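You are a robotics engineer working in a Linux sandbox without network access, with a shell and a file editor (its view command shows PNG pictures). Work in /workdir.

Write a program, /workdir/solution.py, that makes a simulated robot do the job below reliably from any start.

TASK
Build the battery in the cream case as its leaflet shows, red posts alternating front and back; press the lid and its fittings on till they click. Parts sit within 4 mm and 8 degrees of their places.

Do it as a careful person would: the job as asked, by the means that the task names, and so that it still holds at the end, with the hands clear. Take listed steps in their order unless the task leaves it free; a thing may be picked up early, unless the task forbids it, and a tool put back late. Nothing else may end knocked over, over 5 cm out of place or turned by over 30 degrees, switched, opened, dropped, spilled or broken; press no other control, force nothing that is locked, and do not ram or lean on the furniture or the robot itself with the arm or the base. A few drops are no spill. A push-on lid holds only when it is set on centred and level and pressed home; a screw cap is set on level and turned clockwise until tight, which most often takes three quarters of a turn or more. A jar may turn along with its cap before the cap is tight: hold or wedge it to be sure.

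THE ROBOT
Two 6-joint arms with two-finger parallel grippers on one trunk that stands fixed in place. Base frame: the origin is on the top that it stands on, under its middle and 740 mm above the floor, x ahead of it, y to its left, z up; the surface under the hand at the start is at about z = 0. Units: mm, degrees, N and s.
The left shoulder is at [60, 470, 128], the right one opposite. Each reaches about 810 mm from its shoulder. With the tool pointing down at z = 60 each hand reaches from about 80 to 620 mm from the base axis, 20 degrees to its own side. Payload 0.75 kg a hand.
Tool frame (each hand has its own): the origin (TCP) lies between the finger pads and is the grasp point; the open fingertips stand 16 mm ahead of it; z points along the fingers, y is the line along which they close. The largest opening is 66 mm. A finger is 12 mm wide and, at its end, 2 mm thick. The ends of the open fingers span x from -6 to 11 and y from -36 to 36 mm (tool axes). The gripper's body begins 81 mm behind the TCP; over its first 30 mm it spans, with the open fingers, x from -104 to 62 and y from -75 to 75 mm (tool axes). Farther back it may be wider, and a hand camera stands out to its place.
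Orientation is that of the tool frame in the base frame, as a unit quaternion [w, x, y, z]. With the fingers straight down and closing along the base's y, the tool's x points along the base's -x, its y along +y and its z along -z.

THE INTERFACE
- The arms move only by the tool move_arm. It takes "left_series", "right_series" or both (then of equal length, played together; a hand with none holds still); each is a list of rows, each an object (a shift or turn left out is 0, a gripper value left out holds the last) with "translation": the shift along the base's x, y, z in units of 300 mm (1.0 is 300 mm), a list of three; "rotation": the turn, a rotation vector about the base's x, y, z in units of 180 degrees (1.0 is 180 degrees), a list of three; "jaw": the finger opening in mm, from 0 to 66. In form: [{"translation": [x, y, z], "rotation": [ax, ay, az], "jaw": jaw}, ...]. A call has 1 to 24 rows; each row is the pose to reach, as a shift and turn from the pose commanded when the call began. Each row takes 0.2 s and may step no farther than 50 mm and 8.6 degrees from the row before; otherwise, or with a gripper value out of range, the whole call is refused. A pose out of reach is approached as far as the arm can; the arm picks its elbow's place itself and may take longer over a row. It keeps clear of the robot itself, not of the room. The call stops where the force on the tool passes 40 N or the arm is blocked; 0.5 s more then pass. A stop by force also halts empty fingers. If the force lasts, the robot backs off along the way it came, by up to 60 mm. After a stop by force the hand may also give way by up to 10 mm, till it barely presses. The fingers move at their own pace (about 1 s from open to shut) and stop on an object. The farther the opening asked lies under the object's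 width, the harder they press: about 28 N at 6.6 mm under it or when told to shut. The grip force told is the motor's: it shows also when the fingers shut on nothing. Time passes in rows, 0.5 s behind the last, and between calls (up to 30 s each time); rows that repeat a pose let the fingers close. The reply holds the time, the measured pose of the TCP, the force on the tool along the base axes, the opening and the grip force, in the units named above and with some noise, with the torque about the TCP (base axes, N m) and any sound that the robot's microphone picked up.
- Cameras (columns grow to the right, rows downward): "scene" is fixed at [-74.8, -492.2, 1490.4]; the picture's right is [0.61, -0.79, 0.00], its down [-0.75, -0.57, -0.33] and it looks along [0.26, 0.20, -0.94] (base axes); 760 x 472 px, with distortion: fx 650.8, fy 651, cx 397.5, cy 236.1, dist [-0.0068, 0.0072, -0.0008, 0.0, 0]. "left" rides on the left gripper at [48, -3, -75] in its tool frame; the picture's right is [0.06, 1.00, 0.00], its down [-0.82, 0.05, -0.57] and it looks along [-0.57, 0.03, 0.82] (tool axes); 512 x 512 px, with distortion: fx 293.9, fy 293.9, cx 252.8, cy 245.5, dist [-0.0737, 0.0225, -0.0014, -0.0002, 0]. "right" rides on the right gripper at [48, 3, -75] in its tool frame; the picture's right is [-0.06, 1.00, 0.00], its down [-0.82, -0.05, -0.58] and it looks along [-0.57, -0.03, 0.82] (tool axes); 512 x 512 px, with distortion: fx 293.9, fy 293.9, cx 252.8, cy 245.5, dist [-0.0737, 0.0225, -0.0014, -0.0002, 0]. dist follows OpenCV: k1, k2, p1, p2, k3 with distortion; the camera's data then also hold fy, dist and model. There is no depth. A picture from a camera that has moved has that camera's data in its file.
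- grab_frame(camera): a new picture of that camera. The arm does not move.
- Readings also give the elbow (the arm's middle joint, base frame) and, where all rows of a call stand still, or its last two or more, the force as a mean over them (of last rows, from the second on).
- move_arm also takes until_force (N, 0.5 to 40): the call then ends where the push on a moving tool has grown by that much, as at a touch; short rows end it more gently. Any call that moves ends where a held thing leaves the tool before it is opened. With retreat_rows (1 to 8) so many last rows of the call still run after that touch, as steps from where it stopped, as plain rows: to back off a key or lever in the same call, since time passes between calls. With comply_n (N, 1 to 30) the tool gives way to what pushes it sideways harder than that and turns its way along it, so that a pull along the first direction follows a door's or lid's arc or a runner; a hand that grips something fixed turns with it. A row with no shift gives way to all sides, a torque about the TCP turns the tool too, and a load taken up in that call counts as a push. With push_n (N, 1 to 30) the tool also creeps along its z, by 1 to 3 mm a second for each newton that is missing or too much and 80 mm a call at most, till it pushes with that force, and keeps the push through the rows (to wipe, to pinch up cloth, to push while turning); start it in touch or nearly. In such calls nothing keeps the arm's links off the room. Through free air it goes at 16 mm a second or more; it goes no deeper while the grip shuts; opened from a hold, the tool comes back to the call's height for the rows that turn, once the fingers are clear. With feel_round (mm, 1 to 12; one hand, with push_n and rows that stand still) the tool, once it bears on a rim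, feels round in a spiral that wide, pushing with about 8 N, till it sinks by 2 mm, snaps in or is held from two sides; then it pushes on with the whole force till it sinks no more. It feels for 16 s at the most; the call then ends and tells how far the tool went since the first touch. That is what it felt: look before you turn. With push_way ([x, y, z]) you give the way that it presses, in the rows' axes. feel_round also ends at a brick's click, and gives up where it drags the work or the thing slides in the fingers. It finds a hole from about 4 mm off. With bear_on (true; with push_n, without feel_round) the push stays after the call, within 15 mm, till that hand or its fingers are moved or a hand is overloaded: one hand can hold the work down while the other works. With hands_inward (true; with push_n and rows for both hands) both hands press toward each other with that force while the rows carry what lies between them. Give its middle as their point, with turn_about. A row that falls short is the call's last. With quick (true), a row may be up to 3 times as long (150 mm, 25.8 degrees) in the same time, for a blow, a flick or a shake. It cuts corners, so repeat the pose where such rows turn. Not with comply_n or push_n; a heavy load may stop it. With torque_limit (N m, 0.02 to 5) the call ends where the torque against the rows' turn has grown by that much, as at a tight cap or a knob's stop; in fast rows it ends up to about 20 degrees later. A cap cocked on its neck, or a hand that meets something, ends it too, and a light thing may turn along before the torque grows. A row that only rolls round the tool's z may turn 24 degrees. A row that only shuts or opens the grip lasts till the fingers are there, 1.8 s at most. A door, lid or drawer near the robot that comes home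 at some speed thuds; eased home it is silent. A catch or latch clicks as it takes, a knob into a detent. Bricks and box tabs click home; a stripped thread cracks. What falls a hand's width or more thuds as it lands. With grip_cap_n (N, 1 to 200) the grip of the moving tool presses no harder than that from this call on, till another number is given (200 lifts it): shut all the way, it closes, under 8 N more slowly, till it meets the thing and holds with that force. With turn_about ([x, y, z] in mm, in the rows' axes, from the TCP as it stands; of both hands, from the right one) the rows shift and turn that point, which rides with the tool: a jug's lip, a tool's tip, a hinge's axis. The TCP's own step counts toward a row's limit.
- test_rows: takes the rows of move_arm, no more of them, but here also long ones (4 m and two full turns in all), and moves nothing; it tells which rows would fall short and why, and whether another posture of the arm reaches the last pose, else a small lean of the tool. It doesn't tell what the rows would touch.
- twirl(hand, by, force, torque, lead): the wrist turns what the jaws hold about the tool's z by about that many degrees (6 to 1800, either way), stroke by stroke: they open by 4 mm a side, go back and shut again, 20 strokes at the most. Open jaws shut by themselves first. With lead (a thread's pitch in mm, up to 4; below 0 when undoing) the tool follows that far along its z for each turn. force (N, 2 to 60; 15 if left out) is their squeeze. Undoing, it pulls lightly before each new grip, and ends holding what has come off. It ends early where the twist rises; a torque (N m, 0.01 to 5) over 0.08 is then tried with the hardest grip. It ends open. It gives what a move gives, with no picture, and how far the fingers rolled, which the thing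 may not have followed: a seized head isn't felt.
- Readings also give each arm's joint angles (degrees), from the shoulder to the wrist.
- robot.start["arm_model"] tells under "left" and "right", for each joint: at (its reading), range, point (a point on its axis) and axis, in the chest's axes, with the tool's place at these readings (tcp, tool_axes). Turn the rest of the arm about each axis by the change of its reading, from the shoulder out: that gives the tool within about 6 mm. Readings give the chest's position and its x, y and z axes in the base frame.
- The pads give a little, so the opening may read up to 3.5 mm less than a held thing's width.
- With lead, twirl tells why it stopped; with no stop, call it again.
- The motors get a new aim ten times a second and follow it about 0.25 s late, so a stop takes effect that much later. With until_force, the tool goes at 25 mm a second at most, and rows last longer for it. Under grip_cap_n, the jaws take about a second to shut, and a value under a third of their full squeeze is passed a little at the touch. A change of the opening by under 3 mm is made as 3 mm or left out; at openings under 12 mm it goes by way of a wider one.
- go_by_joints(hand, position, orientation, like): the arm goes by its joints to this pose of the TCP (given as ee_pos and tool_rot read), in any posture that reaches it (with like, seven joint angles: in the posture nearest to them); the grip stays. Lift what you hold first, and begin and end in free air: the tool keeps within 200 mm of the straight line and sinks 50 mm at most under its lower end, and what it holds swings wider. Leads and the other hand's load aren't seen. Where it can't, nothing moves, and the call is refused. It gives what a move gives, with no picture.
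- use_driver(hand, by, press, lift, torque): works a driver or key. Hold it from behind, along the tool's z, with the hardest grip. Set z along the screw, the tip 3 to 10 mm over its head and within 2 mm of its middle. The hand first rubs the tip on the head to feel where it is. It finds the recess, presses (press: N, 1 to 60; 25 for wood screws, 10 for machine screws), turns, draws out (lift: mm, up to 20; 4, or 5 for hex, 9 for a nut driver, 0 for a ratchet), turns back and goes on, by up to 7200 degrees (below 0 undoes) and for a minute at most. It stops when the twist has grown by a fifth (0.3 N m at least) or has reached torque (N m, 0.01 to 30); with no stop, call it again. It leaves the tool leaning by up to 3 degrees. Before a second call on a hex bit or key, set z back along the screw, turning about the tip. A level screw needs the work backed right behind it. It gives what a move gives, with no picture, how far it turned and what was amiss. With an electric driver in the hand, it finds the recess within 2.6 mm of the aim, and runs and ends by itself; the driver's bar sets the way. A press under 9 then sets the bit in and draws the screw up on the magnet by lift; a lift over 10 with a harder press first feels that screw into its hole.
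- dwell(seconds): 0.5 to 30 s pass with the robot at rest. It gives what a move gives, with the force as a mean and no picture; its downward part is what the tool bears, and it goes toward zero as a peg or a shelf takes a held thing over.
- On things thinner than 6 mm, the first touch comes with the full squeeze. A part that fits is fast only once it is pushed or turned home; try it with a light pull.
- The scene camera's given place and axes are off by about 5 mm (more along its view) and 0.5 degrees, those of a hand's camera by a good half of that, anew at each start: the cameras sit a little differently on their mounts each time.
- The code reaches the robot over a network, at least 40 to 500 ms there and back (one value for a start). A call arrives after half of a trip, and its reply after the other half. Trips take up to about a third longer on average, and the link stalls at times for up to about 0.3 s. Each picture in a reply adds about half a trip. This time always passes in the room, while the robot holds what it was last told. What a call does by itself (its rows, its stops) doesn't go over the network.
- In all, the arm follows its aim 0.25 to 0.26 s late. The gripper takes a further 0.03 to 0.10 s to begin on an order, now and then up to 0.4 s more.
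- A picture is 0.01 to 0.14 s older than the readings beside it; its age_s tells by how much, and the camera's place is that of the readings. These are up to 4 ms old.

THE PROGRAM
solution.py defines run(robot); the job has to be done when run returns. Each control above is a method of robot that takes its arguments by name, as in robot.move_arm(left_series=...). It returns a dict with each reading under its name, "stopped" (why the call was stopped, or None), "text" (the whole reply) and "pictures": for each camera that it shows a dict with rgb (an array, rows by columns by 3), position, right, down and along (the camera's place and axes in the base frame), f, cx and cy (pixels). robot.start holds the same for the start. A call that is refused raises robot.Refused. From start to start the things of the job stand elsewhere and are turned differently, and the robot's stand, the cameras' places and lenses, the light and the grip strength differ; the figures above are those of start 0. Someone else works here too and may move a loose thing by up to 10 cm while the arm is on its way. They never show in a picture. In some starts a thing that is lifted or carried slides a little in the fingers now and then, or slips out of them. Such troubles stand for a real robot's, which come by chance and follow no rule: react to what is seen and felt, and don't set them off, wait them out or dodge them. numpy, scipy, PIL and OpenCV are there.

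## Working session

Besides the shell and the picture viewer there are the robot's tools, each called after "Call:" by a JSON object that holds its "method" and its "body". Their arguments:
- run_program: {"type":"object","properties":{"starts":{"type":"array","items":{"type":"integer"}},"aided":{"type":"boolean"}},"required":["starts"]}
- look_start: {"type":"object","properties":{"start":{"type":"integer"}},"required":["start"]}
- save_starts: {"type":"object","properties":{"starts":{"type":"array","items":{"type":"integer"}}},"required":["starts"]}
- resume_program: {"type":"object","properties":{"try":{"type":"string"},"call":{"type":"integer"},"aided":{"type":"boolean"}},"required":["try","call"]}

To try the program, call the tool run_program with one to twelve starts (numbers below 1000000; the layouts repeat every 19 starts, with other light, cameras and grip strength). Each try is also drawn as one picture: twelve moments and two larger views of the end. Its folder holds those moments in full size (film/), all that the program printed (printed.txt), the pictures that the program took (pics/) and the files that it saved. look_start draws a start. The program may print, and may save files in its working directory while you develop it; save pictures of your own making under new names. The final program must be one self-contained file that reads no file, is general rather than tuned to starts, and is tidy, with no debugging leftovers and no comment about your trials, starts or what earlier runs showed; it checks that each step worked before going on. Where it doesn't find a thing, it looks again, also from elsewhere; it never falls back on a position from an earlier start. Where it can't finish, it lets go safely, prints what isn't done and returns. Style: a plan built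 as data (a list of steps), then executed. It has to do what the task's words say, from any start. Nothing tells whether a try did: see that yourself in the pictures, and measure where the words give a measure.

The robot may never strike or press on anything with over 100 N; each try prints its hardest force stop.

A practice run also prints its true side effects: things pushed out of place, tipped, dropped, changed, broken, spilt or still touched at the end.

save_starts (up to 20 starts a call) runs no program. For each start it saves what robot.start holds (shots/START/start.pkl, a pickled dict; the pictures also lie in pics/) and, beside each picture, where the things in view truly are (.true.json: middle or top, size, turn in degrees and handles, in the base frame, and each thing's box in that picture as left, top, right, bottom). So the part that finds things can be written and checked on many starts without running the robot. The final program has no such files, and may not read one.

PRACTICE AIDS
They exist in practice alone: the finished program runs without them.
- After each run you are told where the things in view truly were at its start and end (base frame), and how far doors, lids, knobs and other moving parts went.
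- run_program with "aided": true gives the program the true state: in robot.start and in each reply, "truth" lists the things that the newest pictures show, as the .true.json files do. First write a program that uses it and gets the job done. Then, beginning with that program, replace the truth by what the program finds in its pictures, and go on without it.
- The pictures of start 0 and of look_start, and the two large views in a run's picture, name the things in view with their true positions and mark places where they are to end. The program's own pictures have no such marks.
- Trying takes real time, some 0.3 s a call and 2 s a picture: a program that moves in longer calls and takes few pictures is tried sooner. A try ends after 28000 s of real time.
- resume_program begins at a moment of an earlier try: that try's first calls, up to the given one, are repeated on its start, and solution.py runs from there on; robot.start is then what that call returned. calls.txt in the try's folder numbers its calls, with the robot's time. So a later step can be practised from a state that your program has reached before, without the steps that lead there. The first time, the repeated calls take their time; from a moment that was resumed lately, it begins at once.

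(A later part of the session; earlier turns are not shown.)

```bash
cd /workdir/dev/parts; cat p1*.py p2*.py
```

```text
import itertools

import cv2
import numpy as np
from scipy.spatial.transform import Rotation


# ---------------------------------------------------------------- rigid motions

def rx(a):
    c, s = np.cos(a), np.sin(a)
    return np.array([[1, 0, 0], [0, c, -s], [0, s, c]])


def ry(a):
    c, s = np.cos(a), np.sin(a)
    return np.array([[c, 0, s], [0, 1, 0], [-s, 0, c]])


def rz(a):
    c, s = np.cos(a), np.sin(a)
    return np.array([[c, -s, 0], [s, c, 0], [0, 0, 1]])


def pose(R=None, p=(0, 0, 0)):
    T = np.eye(4)
    T[:3, 3] = p
    if R is not None:
        T[:3, :3] = R
    return T


def place(x=0, y=0, z=0, yaw=0):
    return pose(rz(np.radians(yaw)), (x, y, z))


def inv(T):
    return pose(T[:3, :3].T, -T[:3, :3].T @ T[:3, 3])


def apply(T, points):
    return np.asarray(points) @ T[:3, :3].T + T[:3, 3]


def twist(v):
    return pose(Rotation.from_rotvec(v[3:]).as_matrix(), v[:3])


def untwist(T):
    return np.r_[T[:3, 3], Rotation.from_matrix(T[:3, :3]).as_rotvec()]


def adjoint(T):
    R, (x, y, z) = T[:3, :3], T[:3, 3]
    return np.block([[R, np.array([[0, -z, y], [z, 0, -x], [-y, x, 0]]) @ R], [np.zeros((3, 3)), R]])


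def shifted(T, x=0, y=0, z=0):
    return pose(T[:3, :3], T[:3, 3] + (x, y, z))


def between(A, B, share):
    turn = Rotation.from_matrix(B[:3, :3] @ A[:3, :3].T).as_rotvec()
    return pose(Rotation.from_rotvec(turn * share).as_matrix() @ A[:3, :3],
                A[:3, 3] + share * (B[:3, 3] - A[:3, 3]))


def apart(A, B):
    """Distance (mm) and angle (degrees) between two poses."""
    v = untwist(inv(A) @ B)
    return np.linalg.norm(v[:3]), np.degrees(np.linalg.norm(v[3:]))


def yaw_of(T):
    return np.degrees(np.arctan2(T[1, 0], T[0, 0]))


def tilt_of(T):
    return np.degrees(np.arccos(np.clip(T[2, 2], -1, 1)))


def spread(mm, degrees):
    """Covariance of a pose from its deviations along and about its own axes."""
    return np.diag(np.r_[np.broadcast_to(mm, 3), np.radians(np.broadcast_to(degrees, 3))] ** 2)


def carried(covariance, T):
    """A covariance given in the frame T, as seen from outside that frame."""
    return adjoint(T) @ covariance @ adjoint(T).T


def pointing(yaw=0, lean=0):
    """Tool axes: fingers down, turned by yaw, then leaning about the line along which they close."""
    return rz(np.radians(yaw)) @ ry(-np.radians(lean)) @ np.diag([-1., 1, -1])


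# ---------------------------------------------------------------- the arms' kinematics

SHOULDER = {'left': np.array([60, 470, 128.]), 'right': np.array([60, -470, 128.])}
BONES = [(0, 0, 0), (0, 0, 0), (59.55, 0, 300), (0, 0, 300), (0, 0, 0), (0, 0, 0)]
HINGES = [rz, ry, ry, rz, ry, rz]
AXES = (2, 1, 1, 2, 1, 2)
SOFTNESS = np.radians([.25, .28, .28, .6, .6, 0])  # turn of each joint under 1 N m
HAND_LENGTH = 199.75
LOWEST = np.radians([-170, -100, 39, -100, 15, -171])
HIGHEST = np.radians([170, 67, 170, 100, 123, 171])


def forward(hand, q):
    upper = rz(q[0]) @ ry(q[1])
    fore = upper @ ry(q[2])
    R = fore @ rz(q[3]) @ ry(q[4]) @ rz(q[5])
    return pose(R, SHOULDER[hand] + upper @ BONES[2] + fore @ BONES[3] + R[:, 2] * HAND_LENGTH)


def backward(hand, T):
    """Joint angles, elbow up, for a tool pose; beyond reach, those of the stretched arm."""
    wrist = T[:3, 3] - HAND_LENGTH * T[:3, 2] - SHOULDER[hand]
    a, b, crank = np.hypot(BONES[2][0], BONES[2][2]), BONES[3][2], np.arctan2(BONES[2][0], BONES[2][2])
    bend = np.arccos(np.clip((wrist @ wrist - a * a - b * b) / (2 * a * b), -1, 1))
    q0 = np.arctan2(wrist[1], wrist[0])
    q1 = np.arctan2(np.hypot(*wrist[:2]), wrist[2]) - np.arctan2(b * np.sin(bend), a + b * np.cos(bend)) - crank
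    M = (rz(q0) @ ry(q1 + bend + crank)).T @ T[:3, :3]
    return np.array([q0, q1, bend + crank, np.arctan2(M[1, 2], M[0, 2]),
                     np.arccos(np.clip(M[2, 2], -1, 1)), np.arctan2(M[2, 1], -M[2, 0])])


def read_pose(reply, hand):
    w, x, y, z = reply[hand + '_tool_rot']
    return pose(Rotation.from_quat([x, y, z, w]).as_matrix(), reply[hand + '_ee_pos'])


def camera_pose(picture):
    u, _, vt = np.linalg.svd(np.array([picture['right'], picture['down'], picture['along']], float).T)
    return pose(u @ vt, picture['position'])


class Calibration:
    """Where tool and camera truly are: a small rigid error before each joint and in the camera's mount."""

    def __init__(self, hand, start):
        self.hand = hand
        self.mount = inv(read_pose(start, hand)) @ camera_pose(start['pictures'][hand])
        prior = np.tile([.3, .3, .3, .1, .1, .1], (7, 1))
        prior[0, :5] = 3, 3, 1.5, .3, .3
        prior[1, 3] = .3
        prior[range(6), (5, 4, 4, 5, 4, 5)] = 1.2, .7, .7, 3, 2, 3
        prior[6] = 3, 3, 4, .3, .3, .3
        prior[:, 3:] = np.radians(prior[:, 3:])
        self.covariance = np.diag(prior.ravel() ** 2)
        self.adopt(np.zeros(42))

    def adopt(self, errors):
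        self.errors = errors
        self.steps = [pose(p=BONES[j]) @ twist(errors[6 * j:6 * j + 6]) for j in range(6)]
        self.eye = self.mount @ twist(errors[36:])

    def chain(self, q):
        T, frames = pose(p=SHOULDER[self.hand]), []
        for step, hinge, angle in zip(self.steps, HINGES, q):
            frames.append(T @ step)
            T = frames[-1] @ pose(hinge(angle))
        tool = T @ pose(p=(0, 0, HAND_LENGTH))
        return tool, frames + [tool @ self.eye]

    def tool(self, q):
        return self.chain(q)[0]

    def joints(self, T):
        """The joint readings at which the tool truly is at T."""
        q = backward(self.hand, T)
        for _ in range(4):
            q = backward(self.hand, T @ inv(self.tool(q)) @ forward(self.hand, q))
        return q

    def sensitivity(self, q, T):
        """How the seen pose of a thing at T changes with the errors."""
        return np.hstack([adjoint(inv(T) @ frame) for frame in self.chain(q)[1]])

    def solve(self, prior, sightings, guess, doubt):
        """Fits the errors and one thing's pose to its sightings: joints, pose in the camera, covariance."""
        errors, covariance = prior
        firm = np.linalg.inv(np.block([[covariance, np.zeros((42, 6))], [np.zeros((6, 42)), doubt]]))
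        T = guess
        for round_ in range(8):
            H, b = firm.copy(), -firm @ np.r_[self.errors - errors, untwist(inv(guess) @ T)]
            misfits = []
            for q, seen, covariance in sightings:
                e = untwist(inv(T) @ self.tool(q) @ self.eye @ seen)
                J = np.c_[self.sensitivity(q, T), -np.eye(6)]
                weight = np.linalg.inv(covariance)
                misfits.append(e @ weight @ e)
                weight = weight / (1 + misfits[-1] / (12 * 8 ** max(0, 4 - round_)))
                H += J.T @ weight @ J
                b -= J.T @ weight @ e
            step = np.linalg.solve(H, b)
            self.adopt(self.errors + step[:42])
            T = T @ twist(step[42:])
        self.covariance = np.linalg.inv(H)[:42, :42]
        return T, np.array(misfits)


# ---------------------------------------------------------------- shapes, as solids and as edges to be seen

ANY = np.zeros(3)
BRIGHT = np.array([.577, .577, .577])
RED = np.array([.816, -.408, -.408])
GREEN = np.array([-.408, .816, -.408])
BLUE = np.array([-.707, 0, .707])
YELLOW = np.array([.408, .408, -.816])


class Shape:
    """Boxes and upright cylinders, with edge points: place, tangent, outward, colour inside less outside."""

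    def __init__(self, tint=ANY):
        self.tint = tint
        self.boxes, self.cylinders, self.flanks, self.edges = [], [], [], []

    def edge(self, points, tangent, outward, hue):
        self.edges.append(np.hstack(np.broadcast_arrays(points, tangent, outward, hue)))

    def line(self, a, b, outward, gap, hue=ANY):
        a, b = np.array(a, float), np.array(b, float)
        length = np.linalg.norm(b - a)
        share = np.linspace(0, 1, max(int(length / gap), 2) + 2)[1:-1, None]
        self.edge(a + share * (b - a), (b - a) / length, outward, hue)

    def frame(self, x0, x1, y0, y1, z, gap, hue=ANY):
        for x, y, side in ((x0, y0, -1), (x1, y1, 1)):
            self.line((x0, y, z), (x1, y, z), (0, side, 0), gap, hue)
            self.line((x, y0, z), (x, y1, z), (side, 0, 0), gap, hue)

    def ring(self, x, y, z, r, count, hue=ANY):
        a = (np.arange(count) + .5) * 2 * np.pi / count
        outward = np.c_[np.cos(a), np.sin(a), 0 * a]
        self.edge(outward * r + (x, y, z), np.c_[-np.sin(a), np.cos(a), 0 * a], outward, hue)

    def box(self, x0, x1, y0, y1, z0, z1, gap=None, top=ANY, foot=True):
        self.boxes.append(((x0, y0, z0), (x1, y1, z1)))
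        if gap:
            self.frame(x0, x1, y0, y1, z1, gap, top)
            if foot:
                self.frame(x0, x1, y0, y1, z0, gap)
            for x in (x0, x1):
                for y in (y0, y1):
                    self.line((x, y, z0), (x, y, z1), (x - (x0 + x1) / 2, y - (y0 + y1) / 2, 0), gap)

    def cylinder(self, x, y, r, z0, z1, count=0, top=True, foot=False):
        self.cylinders.append((x, y, r, z0, z1))
        if count:
            self.flanks.append((x, y, r, z0, z1, max(2, int(count * (z1 - z0) / (7 * r)))))
            for z, shown in ((z0, foot), (z1, top)):
                if shown:
                    self.ring(x, y, z, r, count)

    def distance(self, points):
        """How far each point lies outside the solids; below 0 within."""
        gaps = []
        if self.boxes:
            B = np.array(self.boxes, float)
            gaps.append(np.maximum(B[:, 0] - points[:, None], points[:, None] - B[:, 1]))
        if self.cylinders:
            C, z = np.array(self.cylinders, float), points[:, 2:]
            side = np.linalg.norm(points[:, None, :2] - C[:, :2], axis=2) - C[:, 2]
            gaps.append(np.stack([side, np.maximum(C[:, 3] - z, z - C[:, 4]), side * 0 - 1e3], 2))
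        gaps = np.concatenate(gaps, 1)
        return (np.linalg.norm(gaps.clip(0), axis=2) + gaps.max(2).clip(None, 0)).min(1)

    def edge_points(self, eye):
        rows = list(self.edges)
        for x, y, r, z0, z1, count in self.flanks:
            distance = np.hypot(eye[0] - x, eye[1] - y)
            if distance > 1.5 * r:
                for a in np.arctan2(eye[1] - y, eye[0] - x) + np.arccos(r / distance) * np.array([-1, 1]):
                    row = np.tile([x + r * np.cos(a), y + r * np.sin(a), 0, 0, 0, 1, np.cos(a), np.sin(a), 0, 0, 0, 0], (count, 1))
                    row[:, 2] = np.linspace(z0, z1, count + 2)[1:-1]
                    rows.append(row)
        return np.vstack(rows)

    def hides(self, eye, points, grow=-.2, reach=1.):
        """Whether a solid lies on the ray from the eye to each point (farther, with a reach over 1)."""
        D = points - eye
        D = np.where(abs(D) < 1e-9, 1e-9, D)
        hidden = np.zeros(len(points), bool)
        if self.boxes:
            B = np.array(self.boxes, float)
            a, b = (B[:, 0] - grow - eye) / D[:, None], (B[:, 1] + grow - eye) / D[:, None]
            enter, leave = np.minimum(a, b).max(2), np.maximum(a, b).min(2)
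            hidden |= ((enter < leave) & (enter < reach) & (leave > 0)).any(1)
        if self.cylinders:
            C = np.array(self.cylinders, float)
            e = eye[:2] - C[:, :2]
            A, B = (D[:, :2] ** 2).sum(1)[:, None], D[:, :2] @ e.T
            square = B * B - A * ((e * e).sum(1) - (C[:, 2] + grow) ** 2)
            root = np.sqrt(np.maximum(square, 0))
            a, b = (C[:, 3] - grow - eye[2]) / D[:, 2:], (C[:, 4] + grow - eye[2]) / D[:, 2:]
            enter = np.maximum((-B - root) / A, np.minimum(a, b))
            leave = np.minimum((root - B) / A, np.maximum(a, b))
            hidden |= ((square > 0) & (enter < leave) & (enter < reach) & (leave > 0)).any(1)
        return hidden


# A finger in sections along the tool's z: z, x from, x to, and its inner and outer y beyond half the opening.
FINGER = [(16, -3, 8.5, 0, 2), (0, -9, 14, 1.5, 11), (-20, -17, 20, 3.5, 19), (-45, -26, 30, 6, 26), (-62, -26, 30, 7, 26)]


class View:
    """A picture with its lens and the camera's true pose."""

    def __init__(self, picture, T):
        self.T, self.q, self.hand, self.labels = T, None, None, None
        self.rgb = picture['rgb']
        self.size = np.array(self.rgb.shape[1::-1])
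        self.focal = np.array([picture['f'], picture.get('fy', picture['f'])])
        self.centre = np.array([picture['cx'], picture['cy']])
        self.lens = np.array(picture['dist'], float)
        self.masked = np.zeros(self.rgb.shape[:2], np.uint8)

    def project(self, points):
        """Pixels of points given in the camera's frame."""
        z = np.maximum(points[..., 2], 1.)
        x, y = points[..., 0] / z, points[..., 1] / z
        r = np.minimum(x * x + y * y, 4)
        k1, k2, p1, p2, k3 = self.lens
        gain = 1 + r * (k1 + r * (k2 + r * k3))
        return self.centre + self.focal * np.stack([x * gain + 2 * p1 * x * y + p2 * (r + 2 * x * x),
                                                    y * gain + p1 * (r + 2 * y * y) + 2 * p2 * x * y], -1)

    def pixels(self, points):
        return self.project(apply(inv(self.T), points))

    def rays(self, pixels):
        K = np.array([[self.focal[0], 0, self.centre[0]], [0, self.focal[1], self.centre[1]], [0, 0, 1]])
        flat = cv2.undistortPoints(np.array(pixels, float).reshape(-1, 1, 2), K, self.lens).reshape(-1, 2)
        return np.c_[flat, np.ones(len(flat))] @ self.T[:3, :3].T

    def on_level(self, pixels, z):
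        rays = self.rays(pixels)
        return self.T[:3, 3] + rays * (z - self.T[2, 3]) / np.minimum(rays[:, 2:], -.05)

    def shows(self, pixels):
        u, v = np.moveaxis(np.clip(np.round(pixels), 0, self.size - 1).astype(int), -1, 0)
        return (pixels > 3).all(-1) & (pixels < self.size - 4).all(-1) & (self.masked[v, u] == 0)

    def mask_fingers(self, eye, width, margin):
        for side in (-1, 1):
            for pair in zip(FINGER, FINGER[1:]):
                corners = [(x, side * (width / 2 + y), z) for z, x0, x1, y0, y1 in pair for x in (x0, x1) for y in (y0, y1)]
                corners = apply(inv(eye), corners)
                pixels = self.project(corners) if corners[:, 2].min() > 25 else self.centre + .9 * self.focal * corners[:, :2] / np.maximum(corners[:, 2:], 3)
                cv2.fillConvexPoly(self.masked, cv2.convexHull(np.round(pixels).astype(np.int32)), 1)
        self.masked = cv2.dilate(self.masked, cv2.getStructuringElement(cv2.MORPH_ELLIPSE, (2 * margin + 1,) * 2))


def sample(image, pixels):
    grid = pixels.reshape(len(pixels), -1, 2).astype(np.float32)
    found = cv2.remap(image, grid[..., 0], grid[..., 1], cv2.INTER_LINEAR, borderMode=cv2.BORDER_REPLICATE)
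    return found.reshape(pixels.shape[:-1] + image.shape[2:]).astype(np.float32)


# ---------------------------------------------------------------- fitting a shape to pictures

def outline(view, shape, T, others=()):
    """The edge points that the view should show: places, pixels, outward normals and colour steps."""
    seen = inv(view.T) @ T
    eye = inv(seen)[:3, 3]
    rows = shape.edge_points(eye)
    points = apply(seen, rows[:, :3])
    rows = rows[(points[:, 2] > 20) & view.shows(view.project(points))]
    rows = rows[~shape.hides(eye, rows[:, :3])]
    for other, where in others:
        relative = inv(where) @ T
        rows = rows[~other.hides(apply(relative, eye), apply(relative, rows[:, :3]), grow=.7)]
    ray = rows[:, :3] - eye
    across = np.cross(ray / np.linalg.norm(ray, axis=1, keepdims=True), rows[:, 3:6])
    length = np.linalg.norm(across, axis=1)
    rows, across = rows[length > .2], (across / (length[:, None] + 1e-9))[length > .2]
    places, hues = rows[:, :3], rows[:, 9:]
    across *= np.where((across * rows[:, 6:9]).sum(1) < 0, -1, 1)[:, None]
    before, behind = (shape.hides(eye, places + step * across, grow=0, reach=9.) for step in (.4, -.4))
    rim = (before != behind) & ~hues.any(1)
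    hues = np.where(rim[:, None], shape.tint, hues)
    across[rim & before] *= -1
    pixels = view.project(apply(seen, places))
    along = view.project(apply(seen, places + .1 * rows[:, 3:6])) - pixels
    normals = np.c_[along[:, 1], -along[:, 0]] / (np.linalg.norm(along, axis=1, keepdims=True) + 1e-12)
    normals *= np.sign(((view.project(apply(seen, places + .1 * across)) - pixels) * normals).sum(1))[:, None]
    return places, pixels, normals, hues


def nearest_steps(view, pixels, normals, hues, width):
    """For each edge point, how far along its normal the picture has a fitting step, and how clear that is."""
    offsets = np.arange(-int(2 * width) - 2, int(2 * width) + 2.1, .5)
    grid = pixels[:, None] + offsets[:, None] * normals[:, None]
    along = np.c_[-normals[:, 1], normals[:, 0]][:, None]
    colours = cv2.GaussianBlur(sum(sample(view.rgb, grid + k * along) for k in (-1, 0, 1)) / 3, (7, 1), 1.2)
    steps = (colours[:, :-4] - colours[:, 4:]) / 2
    strength = np.where(hues.any(1)[:, None], (steps * hues[:, None]).sum(2), np.linalg.norm(steps, axis=2))
    a, b, c = strength[:, :-2], strength[:, 1:-1], strength[:, 2:]
    contrast = np.maximum(b, 0) / (colours[:, 3:-3].mean(2) + 30)
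    merit = ((b >= a) & (b > c) & (contrast > .012)) * contrast / (contrast + .05) * np.exp(-.5 * (offsets[3:-3] / width) ** 2)
    best = np.arange(len(merit)), merit.argmax(1)
    a, b, c, contrast = a[best], b[best], c[best], contrast[best]
    return (offsets[3:-3][best[1]] + .25 * (a - c) / np.minimum(a - 2 * b + c, -1e-6),
            (merit[best] > 0) * contrast / (contrast + .03))


class Fit:
    def __init__(self, T, covariance, score, count):
        self.T, self.covariance, self.score, self.count = T, covariance, score, count


def refine(views, shape, guess, doubt, others=(), start=None, widths=(3, 2, 1.5, 1, 1)):
    """Draws the shape onto the edges of the pictures. The score is the share of its edges that were found."""
    T, firm = guess if start is None else start, np.linalg.inv(doubt)
    for width in widths:
        found = []
        for view in views:
            places, pixels, normals, hues = outline(view, shape, T, others)
            if len(places):
                seen = inv(view.T) @ T
                slope = np.stack([((view.project(apply(seen, places + .01 * axis)) - pixels) * normals).sum(1) / .01
                                  for axis in np.eye(3)], 1)
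                found.append(np.column_stack([slope, np.cross(places, slope), *nearest_steps(view, pixels, normals, hues, width)]))
        if sum(map(len, found)) < 8:
            return Fit(guess, doubt, 0, 0)
        found = np.vstack(found)
        J, offset, clear = found[:, :6], found[:, 6], found[:, 7]
        step, pull = np.zeros(6), firm @ untwist(inv(guess) @ T)
        for _ in range(3):
            weight = clear / (1 + ((offset - J @ step) / (.6 * width)) ** 2) ** 2
            H = J.T @ (weight[:, None] * J) + firm
            step = np.linalg.solve(H, J.T @ (weight * offset) - pull)
        T = T @ twist(step)
    return Fit(T, np.linalg.inv(H), (clear * (abs(offset - J @ step) < 1)).mean(), len(found))


def search(view, shape, guess, doubt, others=(), tries=1200, seed=0):
    """Tries many poses around a guess, coarse to fine, and gives the one whose edges lie best."""
    rng = np.random.default_rng(seed)
    places, _, normals, hues = outline(view, shape, guess, others)
    if len(places) < 8:
        return guess
    chosen = rng.permutation(len(places))[:140]
    places, normals, hues = places[chosen], normals[chosen].astype(np.float32), hues[chosen].astype(np.float32)
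    root, middle, scatter = np.linalg.cholesky(doubt), np.zeros(6), np.eye(6)
    for blur in (3, 2, 1.5, 1):
        image = cv2.GaussianBlur(view.rgb.astype(np.float32), (0, 0), blur)
        scale = blur / 8 / (image.mean(2, keepdims=True) + 30)
        draws = middle + rng.standard_normal((tries, 6)) @ scatter.T
        draws[0] = middle
        moves = draws @ root.T
        points = places @ Rotation.from_rotvec(moves[:, 3:]).as_matrix().transpose(0, 2, 1) + moves[:, None, :3]
        pixels = view.project(apply(inv(view.T) @ guess, points).astype(np.float32))
        du, dv = (sample(cv2.Sobel(image, -1, *order) * scale, pixels) for order in ((1, 0), (0, 1)))
        inward = -du * normals[:, :1] - dv * normals[:, 1:]
        askew = np.linalg.norm(dv * normals[:, :1] - du * normals[:, 1:], axis=2)
        step = np.where(hues.any(1), (inward * hues).sum(2) - .3 * askew, np.linalg.norm(inward, axis=2) - askew).clip(0)
        best = draws[np.argsort(.004 * (draws ** 2).sum(1) - (step / (step + .06)).mean(1))[:15]]
        middle = best[:3].mean(0)
        scatter = np.linalg.cholesky(.04 * (best - middle).T @ (best - middle) + .03 * scatter @ scatter.T + 1e-6 * np.eye(6))
    return guess @ twist(root @ best[0])


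def locate(views, shape, guess, doubt, others=(), good=.6, searches=2):
    """Refines a guess and, while that fits badly, searches around it."""
    best = refine(views, shape, guess, doubt, others)
    for seed in range(searches):
        if best.score >= good:
            break
        start = search(views[-1], shape, guess, doubt, others, seed=seed)
        best = max(best, refine(views, shape, guess, doubt, others, start), key=lambda fit: fit.score)
    return best
```

```bash
cd /workdir/dev/parts; cat p3*.py p4*.py p5*.py
```

```text
# ---------------------------------------------------------------- moving an arm

class Trouble(Exception):
    """A step did not go as meant."""


class Arm:
    """One arm, moved between true poses. Its aim leads the joints by their sag and their friction."""

    def __init__(self, robot, hand):
        self.robot, self.hand = robot, hand
        self.model = Calibration(hand, robot.start)
        self.trim = np.zeros(6)
        self.load = 0.
        self.wall = -565
        self.note(robot.start)
        self.aim, self.adrift = self.q, True

    def note(self, reply):
        self.reply = reply
        self.q = backward(self.hand, read_pose(reply, self.hand))
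        self.width = reply[self.hand + '_width']

    @property
    def tool(self):
        return self.model.tool(self.q)

    def elbow_room(self, q):
        """How far the upper arm's corner, which swings out behind the shoulder, keeps from the wall at the right."""
        return SHOULDER[self.hand][1] + 300 * np.sin(q[1]) * np.sin(q[0]) - 45 - self.wall

    def anchor(self, T):
        """Goes to a pose by the robot's own planner, after which the commanded pose is known."""
        turn = Rotation.from_matrix(T[:3, :3]).as_quat()[[3, 0, 1, 2]]
        self.note(self.robot.go_by_joints(hand=self.hand, position=T[:3, 3].tolist(), orientation=turn.tolist()))
        self.aim, self.adrift = backward(self.hand, T), False

    def play(self, q):
        """Middle and half width of the band in which each joint comes to rest beside its aim."""
        fore = abs(np.sin(q[1] + q[2]))
        shoulder = .1 + (.58 + .34 * self.load) * abs(np.sin(q[1] + .2) + fore)
        elbow = .1 + (.36 + .4 * self.load) * fore
        return (np.radians([0, shoulder, elbow, 0, 0, 0]) + self.trim,
                np.radians([.14, .12 + .55 * shoulder, .15 + .42 * elbow, .17, .22, .25]))

    def rows(self, aims):
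        origin = forward(self.hand, self.aim)
        return [{'translation': ((T[:3, 3] - origin[:3, 3]) / 300).tolist(),
                 'rotation': (Rotation.from_matrix(T[:3, :3] @ origin[:3, :3].T).as_rotvec() / np.pi).tolist()}
                for T in (forward(self.hand, aim) for aim in aims)]

    def send(self, aims, jaw=None, **options):
        """One call. False where it was stopped or fell short; after that, or a push, the aim is only a guess."""
        rows = self.rows(aims)
        if jaw is not None:
            rows = [dict(row, jaw=float(np.clip(jaw, 0, 66))) for row in rows]
        self.note(self.robot.move_arm(**{self.hand + '_series': rows}, **options))
        done = not self.reply['stopped'] and 'out of reach' not in self.reply['text']
        self.aim = aims[-1]
        if options or not done:
            self.aim, self.adrift = self.q - (0 if 'measured one' in self.reply['text'] else self.play(self.q)[0]), True
        return done

    def allows(self, path):
        """Whether the robot would follow these joint angles without meeting itself."""
        picks = np.unique(np.linspace(0, len(path) - 1, 24).round().astype(int))
        try:
            reply = self.robot.test_rows(**{self.hand + '_series': self.rows([path[i] for i in picks])})
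        except self.robot.Refused:
            return True
        return 'would fall short' not in reply['text']

    def split(self, a, b, mm=36, degrees=7.):
        """Even steps from one set of joint angles to another, none too long for a row."""
        count = 1
        while True:
            path = [a + (b - a) * i / count for i in range(count + 1)]
            poses = [forward(self.hand, q) for q in path]
            worst = np.max([np.divide(apart(A, B), (mm, degrees)) for A, B in zip(poses, poses[1:])])
            pace = np.clip((np.degrees(min(a[2], b[2])) - 30) / 4, 2.5, 12)
            worst = max(worst, (np.degrees(abs(b - a)) / (12, 12, pace, 12, 12, 12)).max() / count)
            if worst <= 1:
                return path[1:]
            count = int(count * worst) + 1

    def straight(self, A, B, step=30):
        distance, angle = apart(A, B)
        count = int(max(distance / step, angle / 6)) + 1
        return [self.model.joints(between(A, B, (i + 1) / count)) for i in range(count)]

    def follow(self, path, jaw=None, free=True, **options):
        """Runs through a list of joint angles. In free air it learns how far the joints now sag."""
        start = last = self.q
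        way, aims = np.zeros(6), [self.aim]
        for q in path:
            moves = abs(q - last) > np.radians(.15)
            way, last = np.where(moves, np.sign(q - last), way), np.where(moves, q, last)
            sag, band = self.play(q)
            aims += self.split(aims[-1], q - sag + way * band, 48, 8.3)
        for first in range(1, len(aims), 24):
            if not self.send(aims[first:first + 24], jaw, **options):
                return False
        if free:
            self.learn(way * ((self.q - start) * way > np.radians(.8)))
        return True

    def learn(self, way):
        if self.adrift:
            return
        sag, band = self.play(self.q)
        lag = self.q - self.aim - sag
        self.trim = self.trim + np.where(way != 0, .5 * (lag + way * band), lag - lag.clip(-band, band))

    def line(self, T, step=30, **options):
        return self.follow(self.straight(self.tool, T, step), **options)

    def reaching(self, point, goal):
        """The turn of the first three joints that brings a point riding with the tool to a goal."""
        turn = np.zeros(6)
        for _ in range(2):
            tool, frames = self.model.chain(self.q + turn)
            at = apply(tool, point)
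            J = np.stack([np.cross(F[:3, k], at - F[:3, 3]) for F, k in zip(frames, AXES[:3])], 1)
            turn[:3] += np.linalg.solve(J, goal - at)
        return turn

    def radius(self, point):
        return np.hypot(*(apply(self.tool, point) - SHOULDER[self.hand])[:2])

    def nudge(self, turn, free=True):
        """Turns some joints a little, their play taken up first; the others are left without strain.
        The elbow jerks from rest, so it draws back upward and takes a run."""
        start = self.q
        sag, band = self.play(start)
        way = np.sign(turn)
        way[2] = abs(way[2])
        pull = self.aim + sag - start
        pull = np.where(way == 0, pull.clip(-.5 * band, .5 * band), way * np.maximum(pull * way, .9 * band))
        pull[2] = band[2] if way[2] else pull[2]
        aim = start - sag + pull + turn
        run = [aim - np.radians([0, 0, back, 0, 0, 0]) for back in (2, 2, 1, .3) if way[2]]
        done = self.send(self.split(self.aim, (run or [aim])[0], 20) + run[1:] + [aim] * bool(run))
        if free and done:
            self.learn(way * (np.arange(6) == 2))
        return done

    def correct(self, T, point, above=0., within=.45, turned=.5):
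        """One correction toward a pose, judged at a point that rides with the tool. With above, the point is to
        stay that much higher, where the shoulder alone can lower it. True where none was needed."""
        error = untwist(T @ inv(self.tool))[3:]
        turn = self.reaching(point, apply(T, point))
        radius = self.radius(point)
        askew = np.degrees(np.linalg.norm((error - rz(self.q[0]) @ (0, turn[1] + turn[2], turn[0]))[:2])) > 2.5 * turned
        if askew:
            turn = self.model.joints(T) - self.q
        else:
            turn[5] = (error[2] - turn[0]) / self.tool[2, 2]
        turn[1] -= above / radius
        turn[abs(turn) < (within / radius, (within + .4 * above) / radius, within / 300, .004, .004, np.radians(turned))] = 0
        if turn.any():
            self.nudge(turn)
        return not turn.any()

    def settle(self, T, point=(0, 0, 0), within=.8, turned=1., rounds=5):
        return any(self.correct(T, point, 0, within, turned) for _ in range(rounds))

    def press(self, point):
        """Pushes straight down ever harder, each joint by its share so that the tool does not tilt, till
        something clicks; then eases off."""
        aim, felt = self.q - self.play(self.q)[0], 0
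        for force in (12, 19, 25, 30, 33, 35):
            tool, frames = self.model.chain(self.q)
            levers = np.array([np.cross(F[:3, k], apply(tool, point) - F[:3, 3])[2] for F, k in zip(frames, AXES)]) / 1000
            aim = aim - SOFTNESS * levers * np.clip(force - felt, 0, 12)
            done = self.send(self.split(self.aim, aim, 8) + [aim])
            felt = self.reply[self.hand + '_wrist_force'][2]
            clicked = 'snap' in self.reply['text'] or 'click' in self.reply['text']
            note('   press', force, self.reply[self.hand + '_wrist_force'], tw(inv(tool) @ self.tool), clicked)
            if clicked or not done:
                break
        self.send(self.split(self.aim, self.q - self.play(self.q)[0]))
        return clicked

    def jaws(self, width):
        self.send([self.aim] * 2, width)
        return self.width

    def look(self, margin=4):
        """A new picture of this arm's camera, with the fingers masked."""
        picture = self.robot.grab_frame(camera=self.hand)['pictures'][self.hand]
        self.q = backward(self.hand, camera_pose(picture) @ inv(self.model.mount))
        view = View(picture, self.tool @ self.model.eye)
        view.mask_fingers(self.model.eye, self.width, margin)
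        view.q, view.hand = self.q, self.hand
        return view


# ---------------------------------------------------------------- the battery's parts
# Each frame has its origin under the part's middle. The case's x runs from + to -; its label faces -y.

CELL_X = (np.arange(6) - 2.5) * 28
POST_Y = 22


def case_shape():
    shape = Shape()
    shape.box(-85.3, 85.3, -40.8, 40.8, 0, 92)
    shape.frame(-85.3, 85.3, -40.8, 40.8, 92, 4, BRIGHT)
    shape.frame(-85.3, 85.3, -40.8, 40.8, 0, 8)
    for x in (-85.3, 85.3):
        for y in (-40.8, 40.8):
            shape.line((x, y, 0), (x, y, 92), (x, y, 0), 8)
    for x in CELL_X:
        shape.frame(x - 12.55, x + 12.55, -38.1, 38.1, 92, 4.5, -BRIGHT)
    return shape


def pack_shape():
    """The red post is at -y."""
    shape = Shape()
    shape.box(-11.5, 11.5, -36, 36, 0, 70)
    shape.box(-10.1, 10.1, -37, 37, 0, 73)
    shape.frame(-11.5, 11.5, -36, 36, 0, 3.5)
    for side in (-1, 1):
        for x in (-11.5, 11.5):
            shape.line((x, 36 * side, 0), (x, 36 * side, 70), (x, 36 * side, 0), 6)
        y = side * POST_Y
        shape.box(-11, 11, y - 6, y + 6, 70, 78)
        shape.box(-11.5, 11.5, y - 7, y + 7, 77.8, 82.8)
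        shape.frame(-11.5, 11.5, y - 7, y + 7, 82.8, 2.7)
        if side < 0:
            shape.frame(-11.5, 11.5, y - 7, y + 7, 77.8, 2.7, RED)
        shape.cylinder(0, y, 6.8, 82.8, 87.8)
        shape.ring(0, y, 87.8, 6.8, 14)
        shape.cylinder(0, y, 4, 87.8, 102.5, 14)
    return shape


def link_shape():
    shape = Shape()
    shape.box(-23, 23, -8.5, 8.5, 0, 10, 2.5)
    for x in (-14, 14):
        shape.ring(x, 0, 10, 5, 22, -BRIGHT)
    return shape


def pillar_shape():
    shape = Shape()
    shape.cylinder(0, 0, 7.7, 0, 19, 24, top=False, foot=True)
    shape.cylinder(0, 0, 7.4, 19, 38, 24)
    shape.cylinder(0, 0, 5.7, 38, 40)
    shape.ring(0, 0, 40, 5.7, 14)
    return shape


def lid_shape():
    """The red ring is at -x; both rings are at -y."""
    shape = Shape(BLUE)
    shape.box(-89, 89, -44.5, 44.5, 0, 26.9, 5)
    shape.box(-84, 84, -4, 22, 26.9, 39, 5, foot=False)
    shape.cylinder(14, -26, 9, 26.9, 37, 18)
    shape.ring(14, -26, 37, 5.5, 16, -BRIGHT)
    for x in CELL_X:
        shape.ring(x, 9, 39, 5.8, 16, -BRIGHT)
    shape.ring(-70, -POST_Y, 27.2, 13.4, 24, RED)
    shape.ring(-70, -POST_Y, 27.2, 9.6, 20, -RED)
    shape.ring(70, -POST_Y, 27.2, 13.4, 24, -BLUE)
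    return shape


def eye_shape():
    shape = Shape(GREEN)
    shape.cylinder(0, 0, 4.7, 0, 8, 14, top=False, foot=True)
    shape.cylinder(0, 0, 8.3, 8, 17, 30, foot=True)
    return shape


def strip_shape():
    shape = Shape(YELLOW)
    shape.box(-39, 39, -9, 9, 8, 20, 2.5)
    for x in (-28, 0, 28):
        shape.cylinder(x, 0, 5, 0, 8)
    return shape


def cap_shape(tint):
    shape = Shape(tint)
    shape.cylinder(0, 0, 12, 0, 23, 36, foot=True)
    return shape


# ---------------------------------------------------------------- grips and the room they need

class Grip:
    """A way to hold a part: the turns of the hand, the place of the pads' middle, the fingertips' height,
    the width held and how much wider the fingers open for it."""

    def __init__(self, yaws, pads, tips, width, extra, leans=(0, 10, -10, 20, -20, 30, -30, 40, -40)):
        self.yaws, self.pads, self.tips, self.width, self.leans = yaws, pads, tips, width, leans
        self.opening = min(width + extra, 66)
        self.rise = 20

    def poses(self):
        """Each pose of the tool in the part's frame, with its lean."""
        for lean in self.leans:
            a = np.radians(lean)
            reach = (self.pads[2] - self.tips - 5.75 * abs(np.sin(a))) / np.cos(a)
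            for yaw in self.yaws:
                R = pointing(yaw, lean)
                yield pose(R, self.pads - R @ (2.7, 0, 16 - reach)), lean


class Kind:
    """A sort of part: its shape and colours, the turns that leave it alike, how it is held, a red mark that
    tells its ends apart, and the poses other than standing in which it may come to rest."""

    def __init__(self, shape, colours, turns, grips, spare_grips=(), load=0., mark=None, falls=()):
        self.shape, self.colours, self.turns, self.mark, self.load = shape, colours, turns, mark, load
        self.grips, self.spare_grips, self.falls = list(grips), list(spare_grips), list(falls)
        self.points = shape.edge_points(np.array([0, 0, 1e3]))[::4, :3]
        self.middle = np.array([0, 0, self.points[:, 2].max() / 2])
        self.round = len(turns) > 2


def lying(axis, degrees, height, middle):
    """A part turned over, with a point of its upright axis at a height above the table."""
    R = axis(np.radians(degrees))
    return pose(R, (0, 0, height) - R @ (0, 0, middle))


ALL_ROUND = range(0, 360, 30)
METAL = ('lead', 'dark')
KINDS = {
    'case': Kind(case_shape(), ('cream',), (0,), []),
    'lid': Kind(lid_shape(), ('blue', 'dark', 'red'), (0,), [Grip((0, 180), (-4, 9, 34.5), 29.5, 26, 12, (0, 10, -10, 20, -20))],
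                load=.4, mark=(-70, -POST_Y - 11.5, 27)),
    'pack': Kind(pack_shape(), METAL + ('red', 'cream'), (0,), [Grip((0, 180), (0, 0, 97.5), 91.5, 52, 14, (0, 10, -10, 20, -20))],
                 [Grip((0, 180), (0, 0, 97.5), 90.5, 52, 14, (30, -30, 40, -40)), Grip((90, 270), (0, 0, 61), 50, 23, 22)],
                 load=1., mark=(0, -POST_Y, 81), falls=[lying(ry, way * 90, 15, 52) for way in (-1, 1)]),
    'strip': Kind(strip_shape(), ('yellow',), (0, 180), [Grip((0, 180), (0, 0, 15.5), 10.5, 18, 13)]),
    'eye': Kind(eye_shape(), ('green',), ALL_ROUND, [Grip(ALL_ROUND, (0, 0, 13), 9, 16.6, 13, (0, 10, -10, 20, -20, 30, -30))]),
    'red cap': Kind(cap_shape(RED), ('red',), ALL_ROUND, [Grip(ALL_ROUND, (0, 0, 16), 9, 24, 13)]),
    'black cap': Kind(cap_shape(-BRIGHT), METAL, ALL_ROUND, [Grip(ALL_ROUND, (0, 0, 16), 9, 24, 13)]),
    'link': Kind(link_shape(), METAL, (0, 180), [Grip((0, 180), (0, 0, 7), 2.5, 17, 13)], [Grip((90, 270), (0, 0, 7), 2.5, 46, 11)]),
    'pillar': Kind(pillar_shape(), METAL, ALL_ROUND, [Grip(ALL_ROUND, (0, 0, 29), 21, 15, 14)]),
}

# The gripper's rail, motor, cameras and wrist as boxes in the tool's frame.
HAND_BODY = [((-18, -75, -100), (20, 75, -70)), ((-35, -40, -105), (35, 40, -90)), ((42, -9, -95), (62, 9, -73)),
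             ((-112, -25, -140), (-60, 25, -93)), ((-40, -30, -215), (25, 30, -105))]


def hand_points(width):
    """Points on the gripper, each with the room it is to keep."""
    points = []
    for z in (16, 11, 6, 0, -8, -17, -27, -38, -50, -62):
        x0, x1, y0, y1 = (np.interp(-z, -np.array(FINGER)[:, 0], column) for column in np.array(FINGER)[:, 1:].T)
        points += [(x, side * (width / 2 + y), z, np.interp(-z, (-16, 20), (1, 3)))
                   for side in (-1, 1) for x in np.linspace(x0, x1, 3 if z > -20 else 4) for y in (y0, y1)]
    for low, high in HAND_BODY:
        axes = [np.linspace(a, b, int((b - a) / 22) + 2) for a, b in zip(low, high)]
        grid = np.stack(np.meshgrid(*axes), -1).reshape(-1, 3)
        points += [(*p, 7) for p in grid[((grid == low) | (grid == high)).any(1)]]
    return np.array(points)


OPEN_HAND = hand_points(66)


def room(points, T, obstacles):
    """What is left at each point, moved by T, of the room it is to keep; 20 mm count as plenty."""
    world = apply(T, points[:, :3])
    low, high = world.min(0) - 30, world.max(0) + 30
    left = np.full(len(points), 20.)
    for shape, where, span in obstacles:
        if (where[:3, 3] > low - span).all() and (where[:3, 3] < high + span).all():
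            near = np.linalg.norm(world - where[:3, 3], axis=1) < span + 30
            if near.any():
                left[near] = np.minimum(left[near], shape.distance(apply(inv(where), world[near])) - points[near, 3])
    return left


def strain(arm, T):
    """0 for an easy posture, growing toward the ends of the joints' ranges, and infinite beyond them."""
    q = arm.model.joints(T)
    spare = np.degrees(np.minimum(q - LOWEST, HIGHEST - q))
    if spare.min() < 0 or arm.elbow_room(q) < 5 or apart(arm.model.tool(q), T)[0] > 1:
        return np.inf
    return ((1 - spare / (10, 10, 25, 10, 15, 12)).clip(0) ** 2).sum() * 3


def raised(arm, T, height):
    """The pose lifted to a height and, where that is out of reach, drawn toward the arm's easy range."""
    outward = (T[:3, 3] - SHOULDER[arm.hand]) * (1, 1, 0)
    radius = np.linalg.norm(outward)
    out = max(210 - radius, 0)
    for _ in range(14):
        up = shifted(T, *(outward / radius * out + (0, 0, max(height - T[2, 3], 0))))
        q = arm.model.joints(up)
        if q[2] > np.radians(52) and arm.elbow_room(q) > 8:
            break
        out += 15 if q[2] > np.radians(90) else -15
    return up
```

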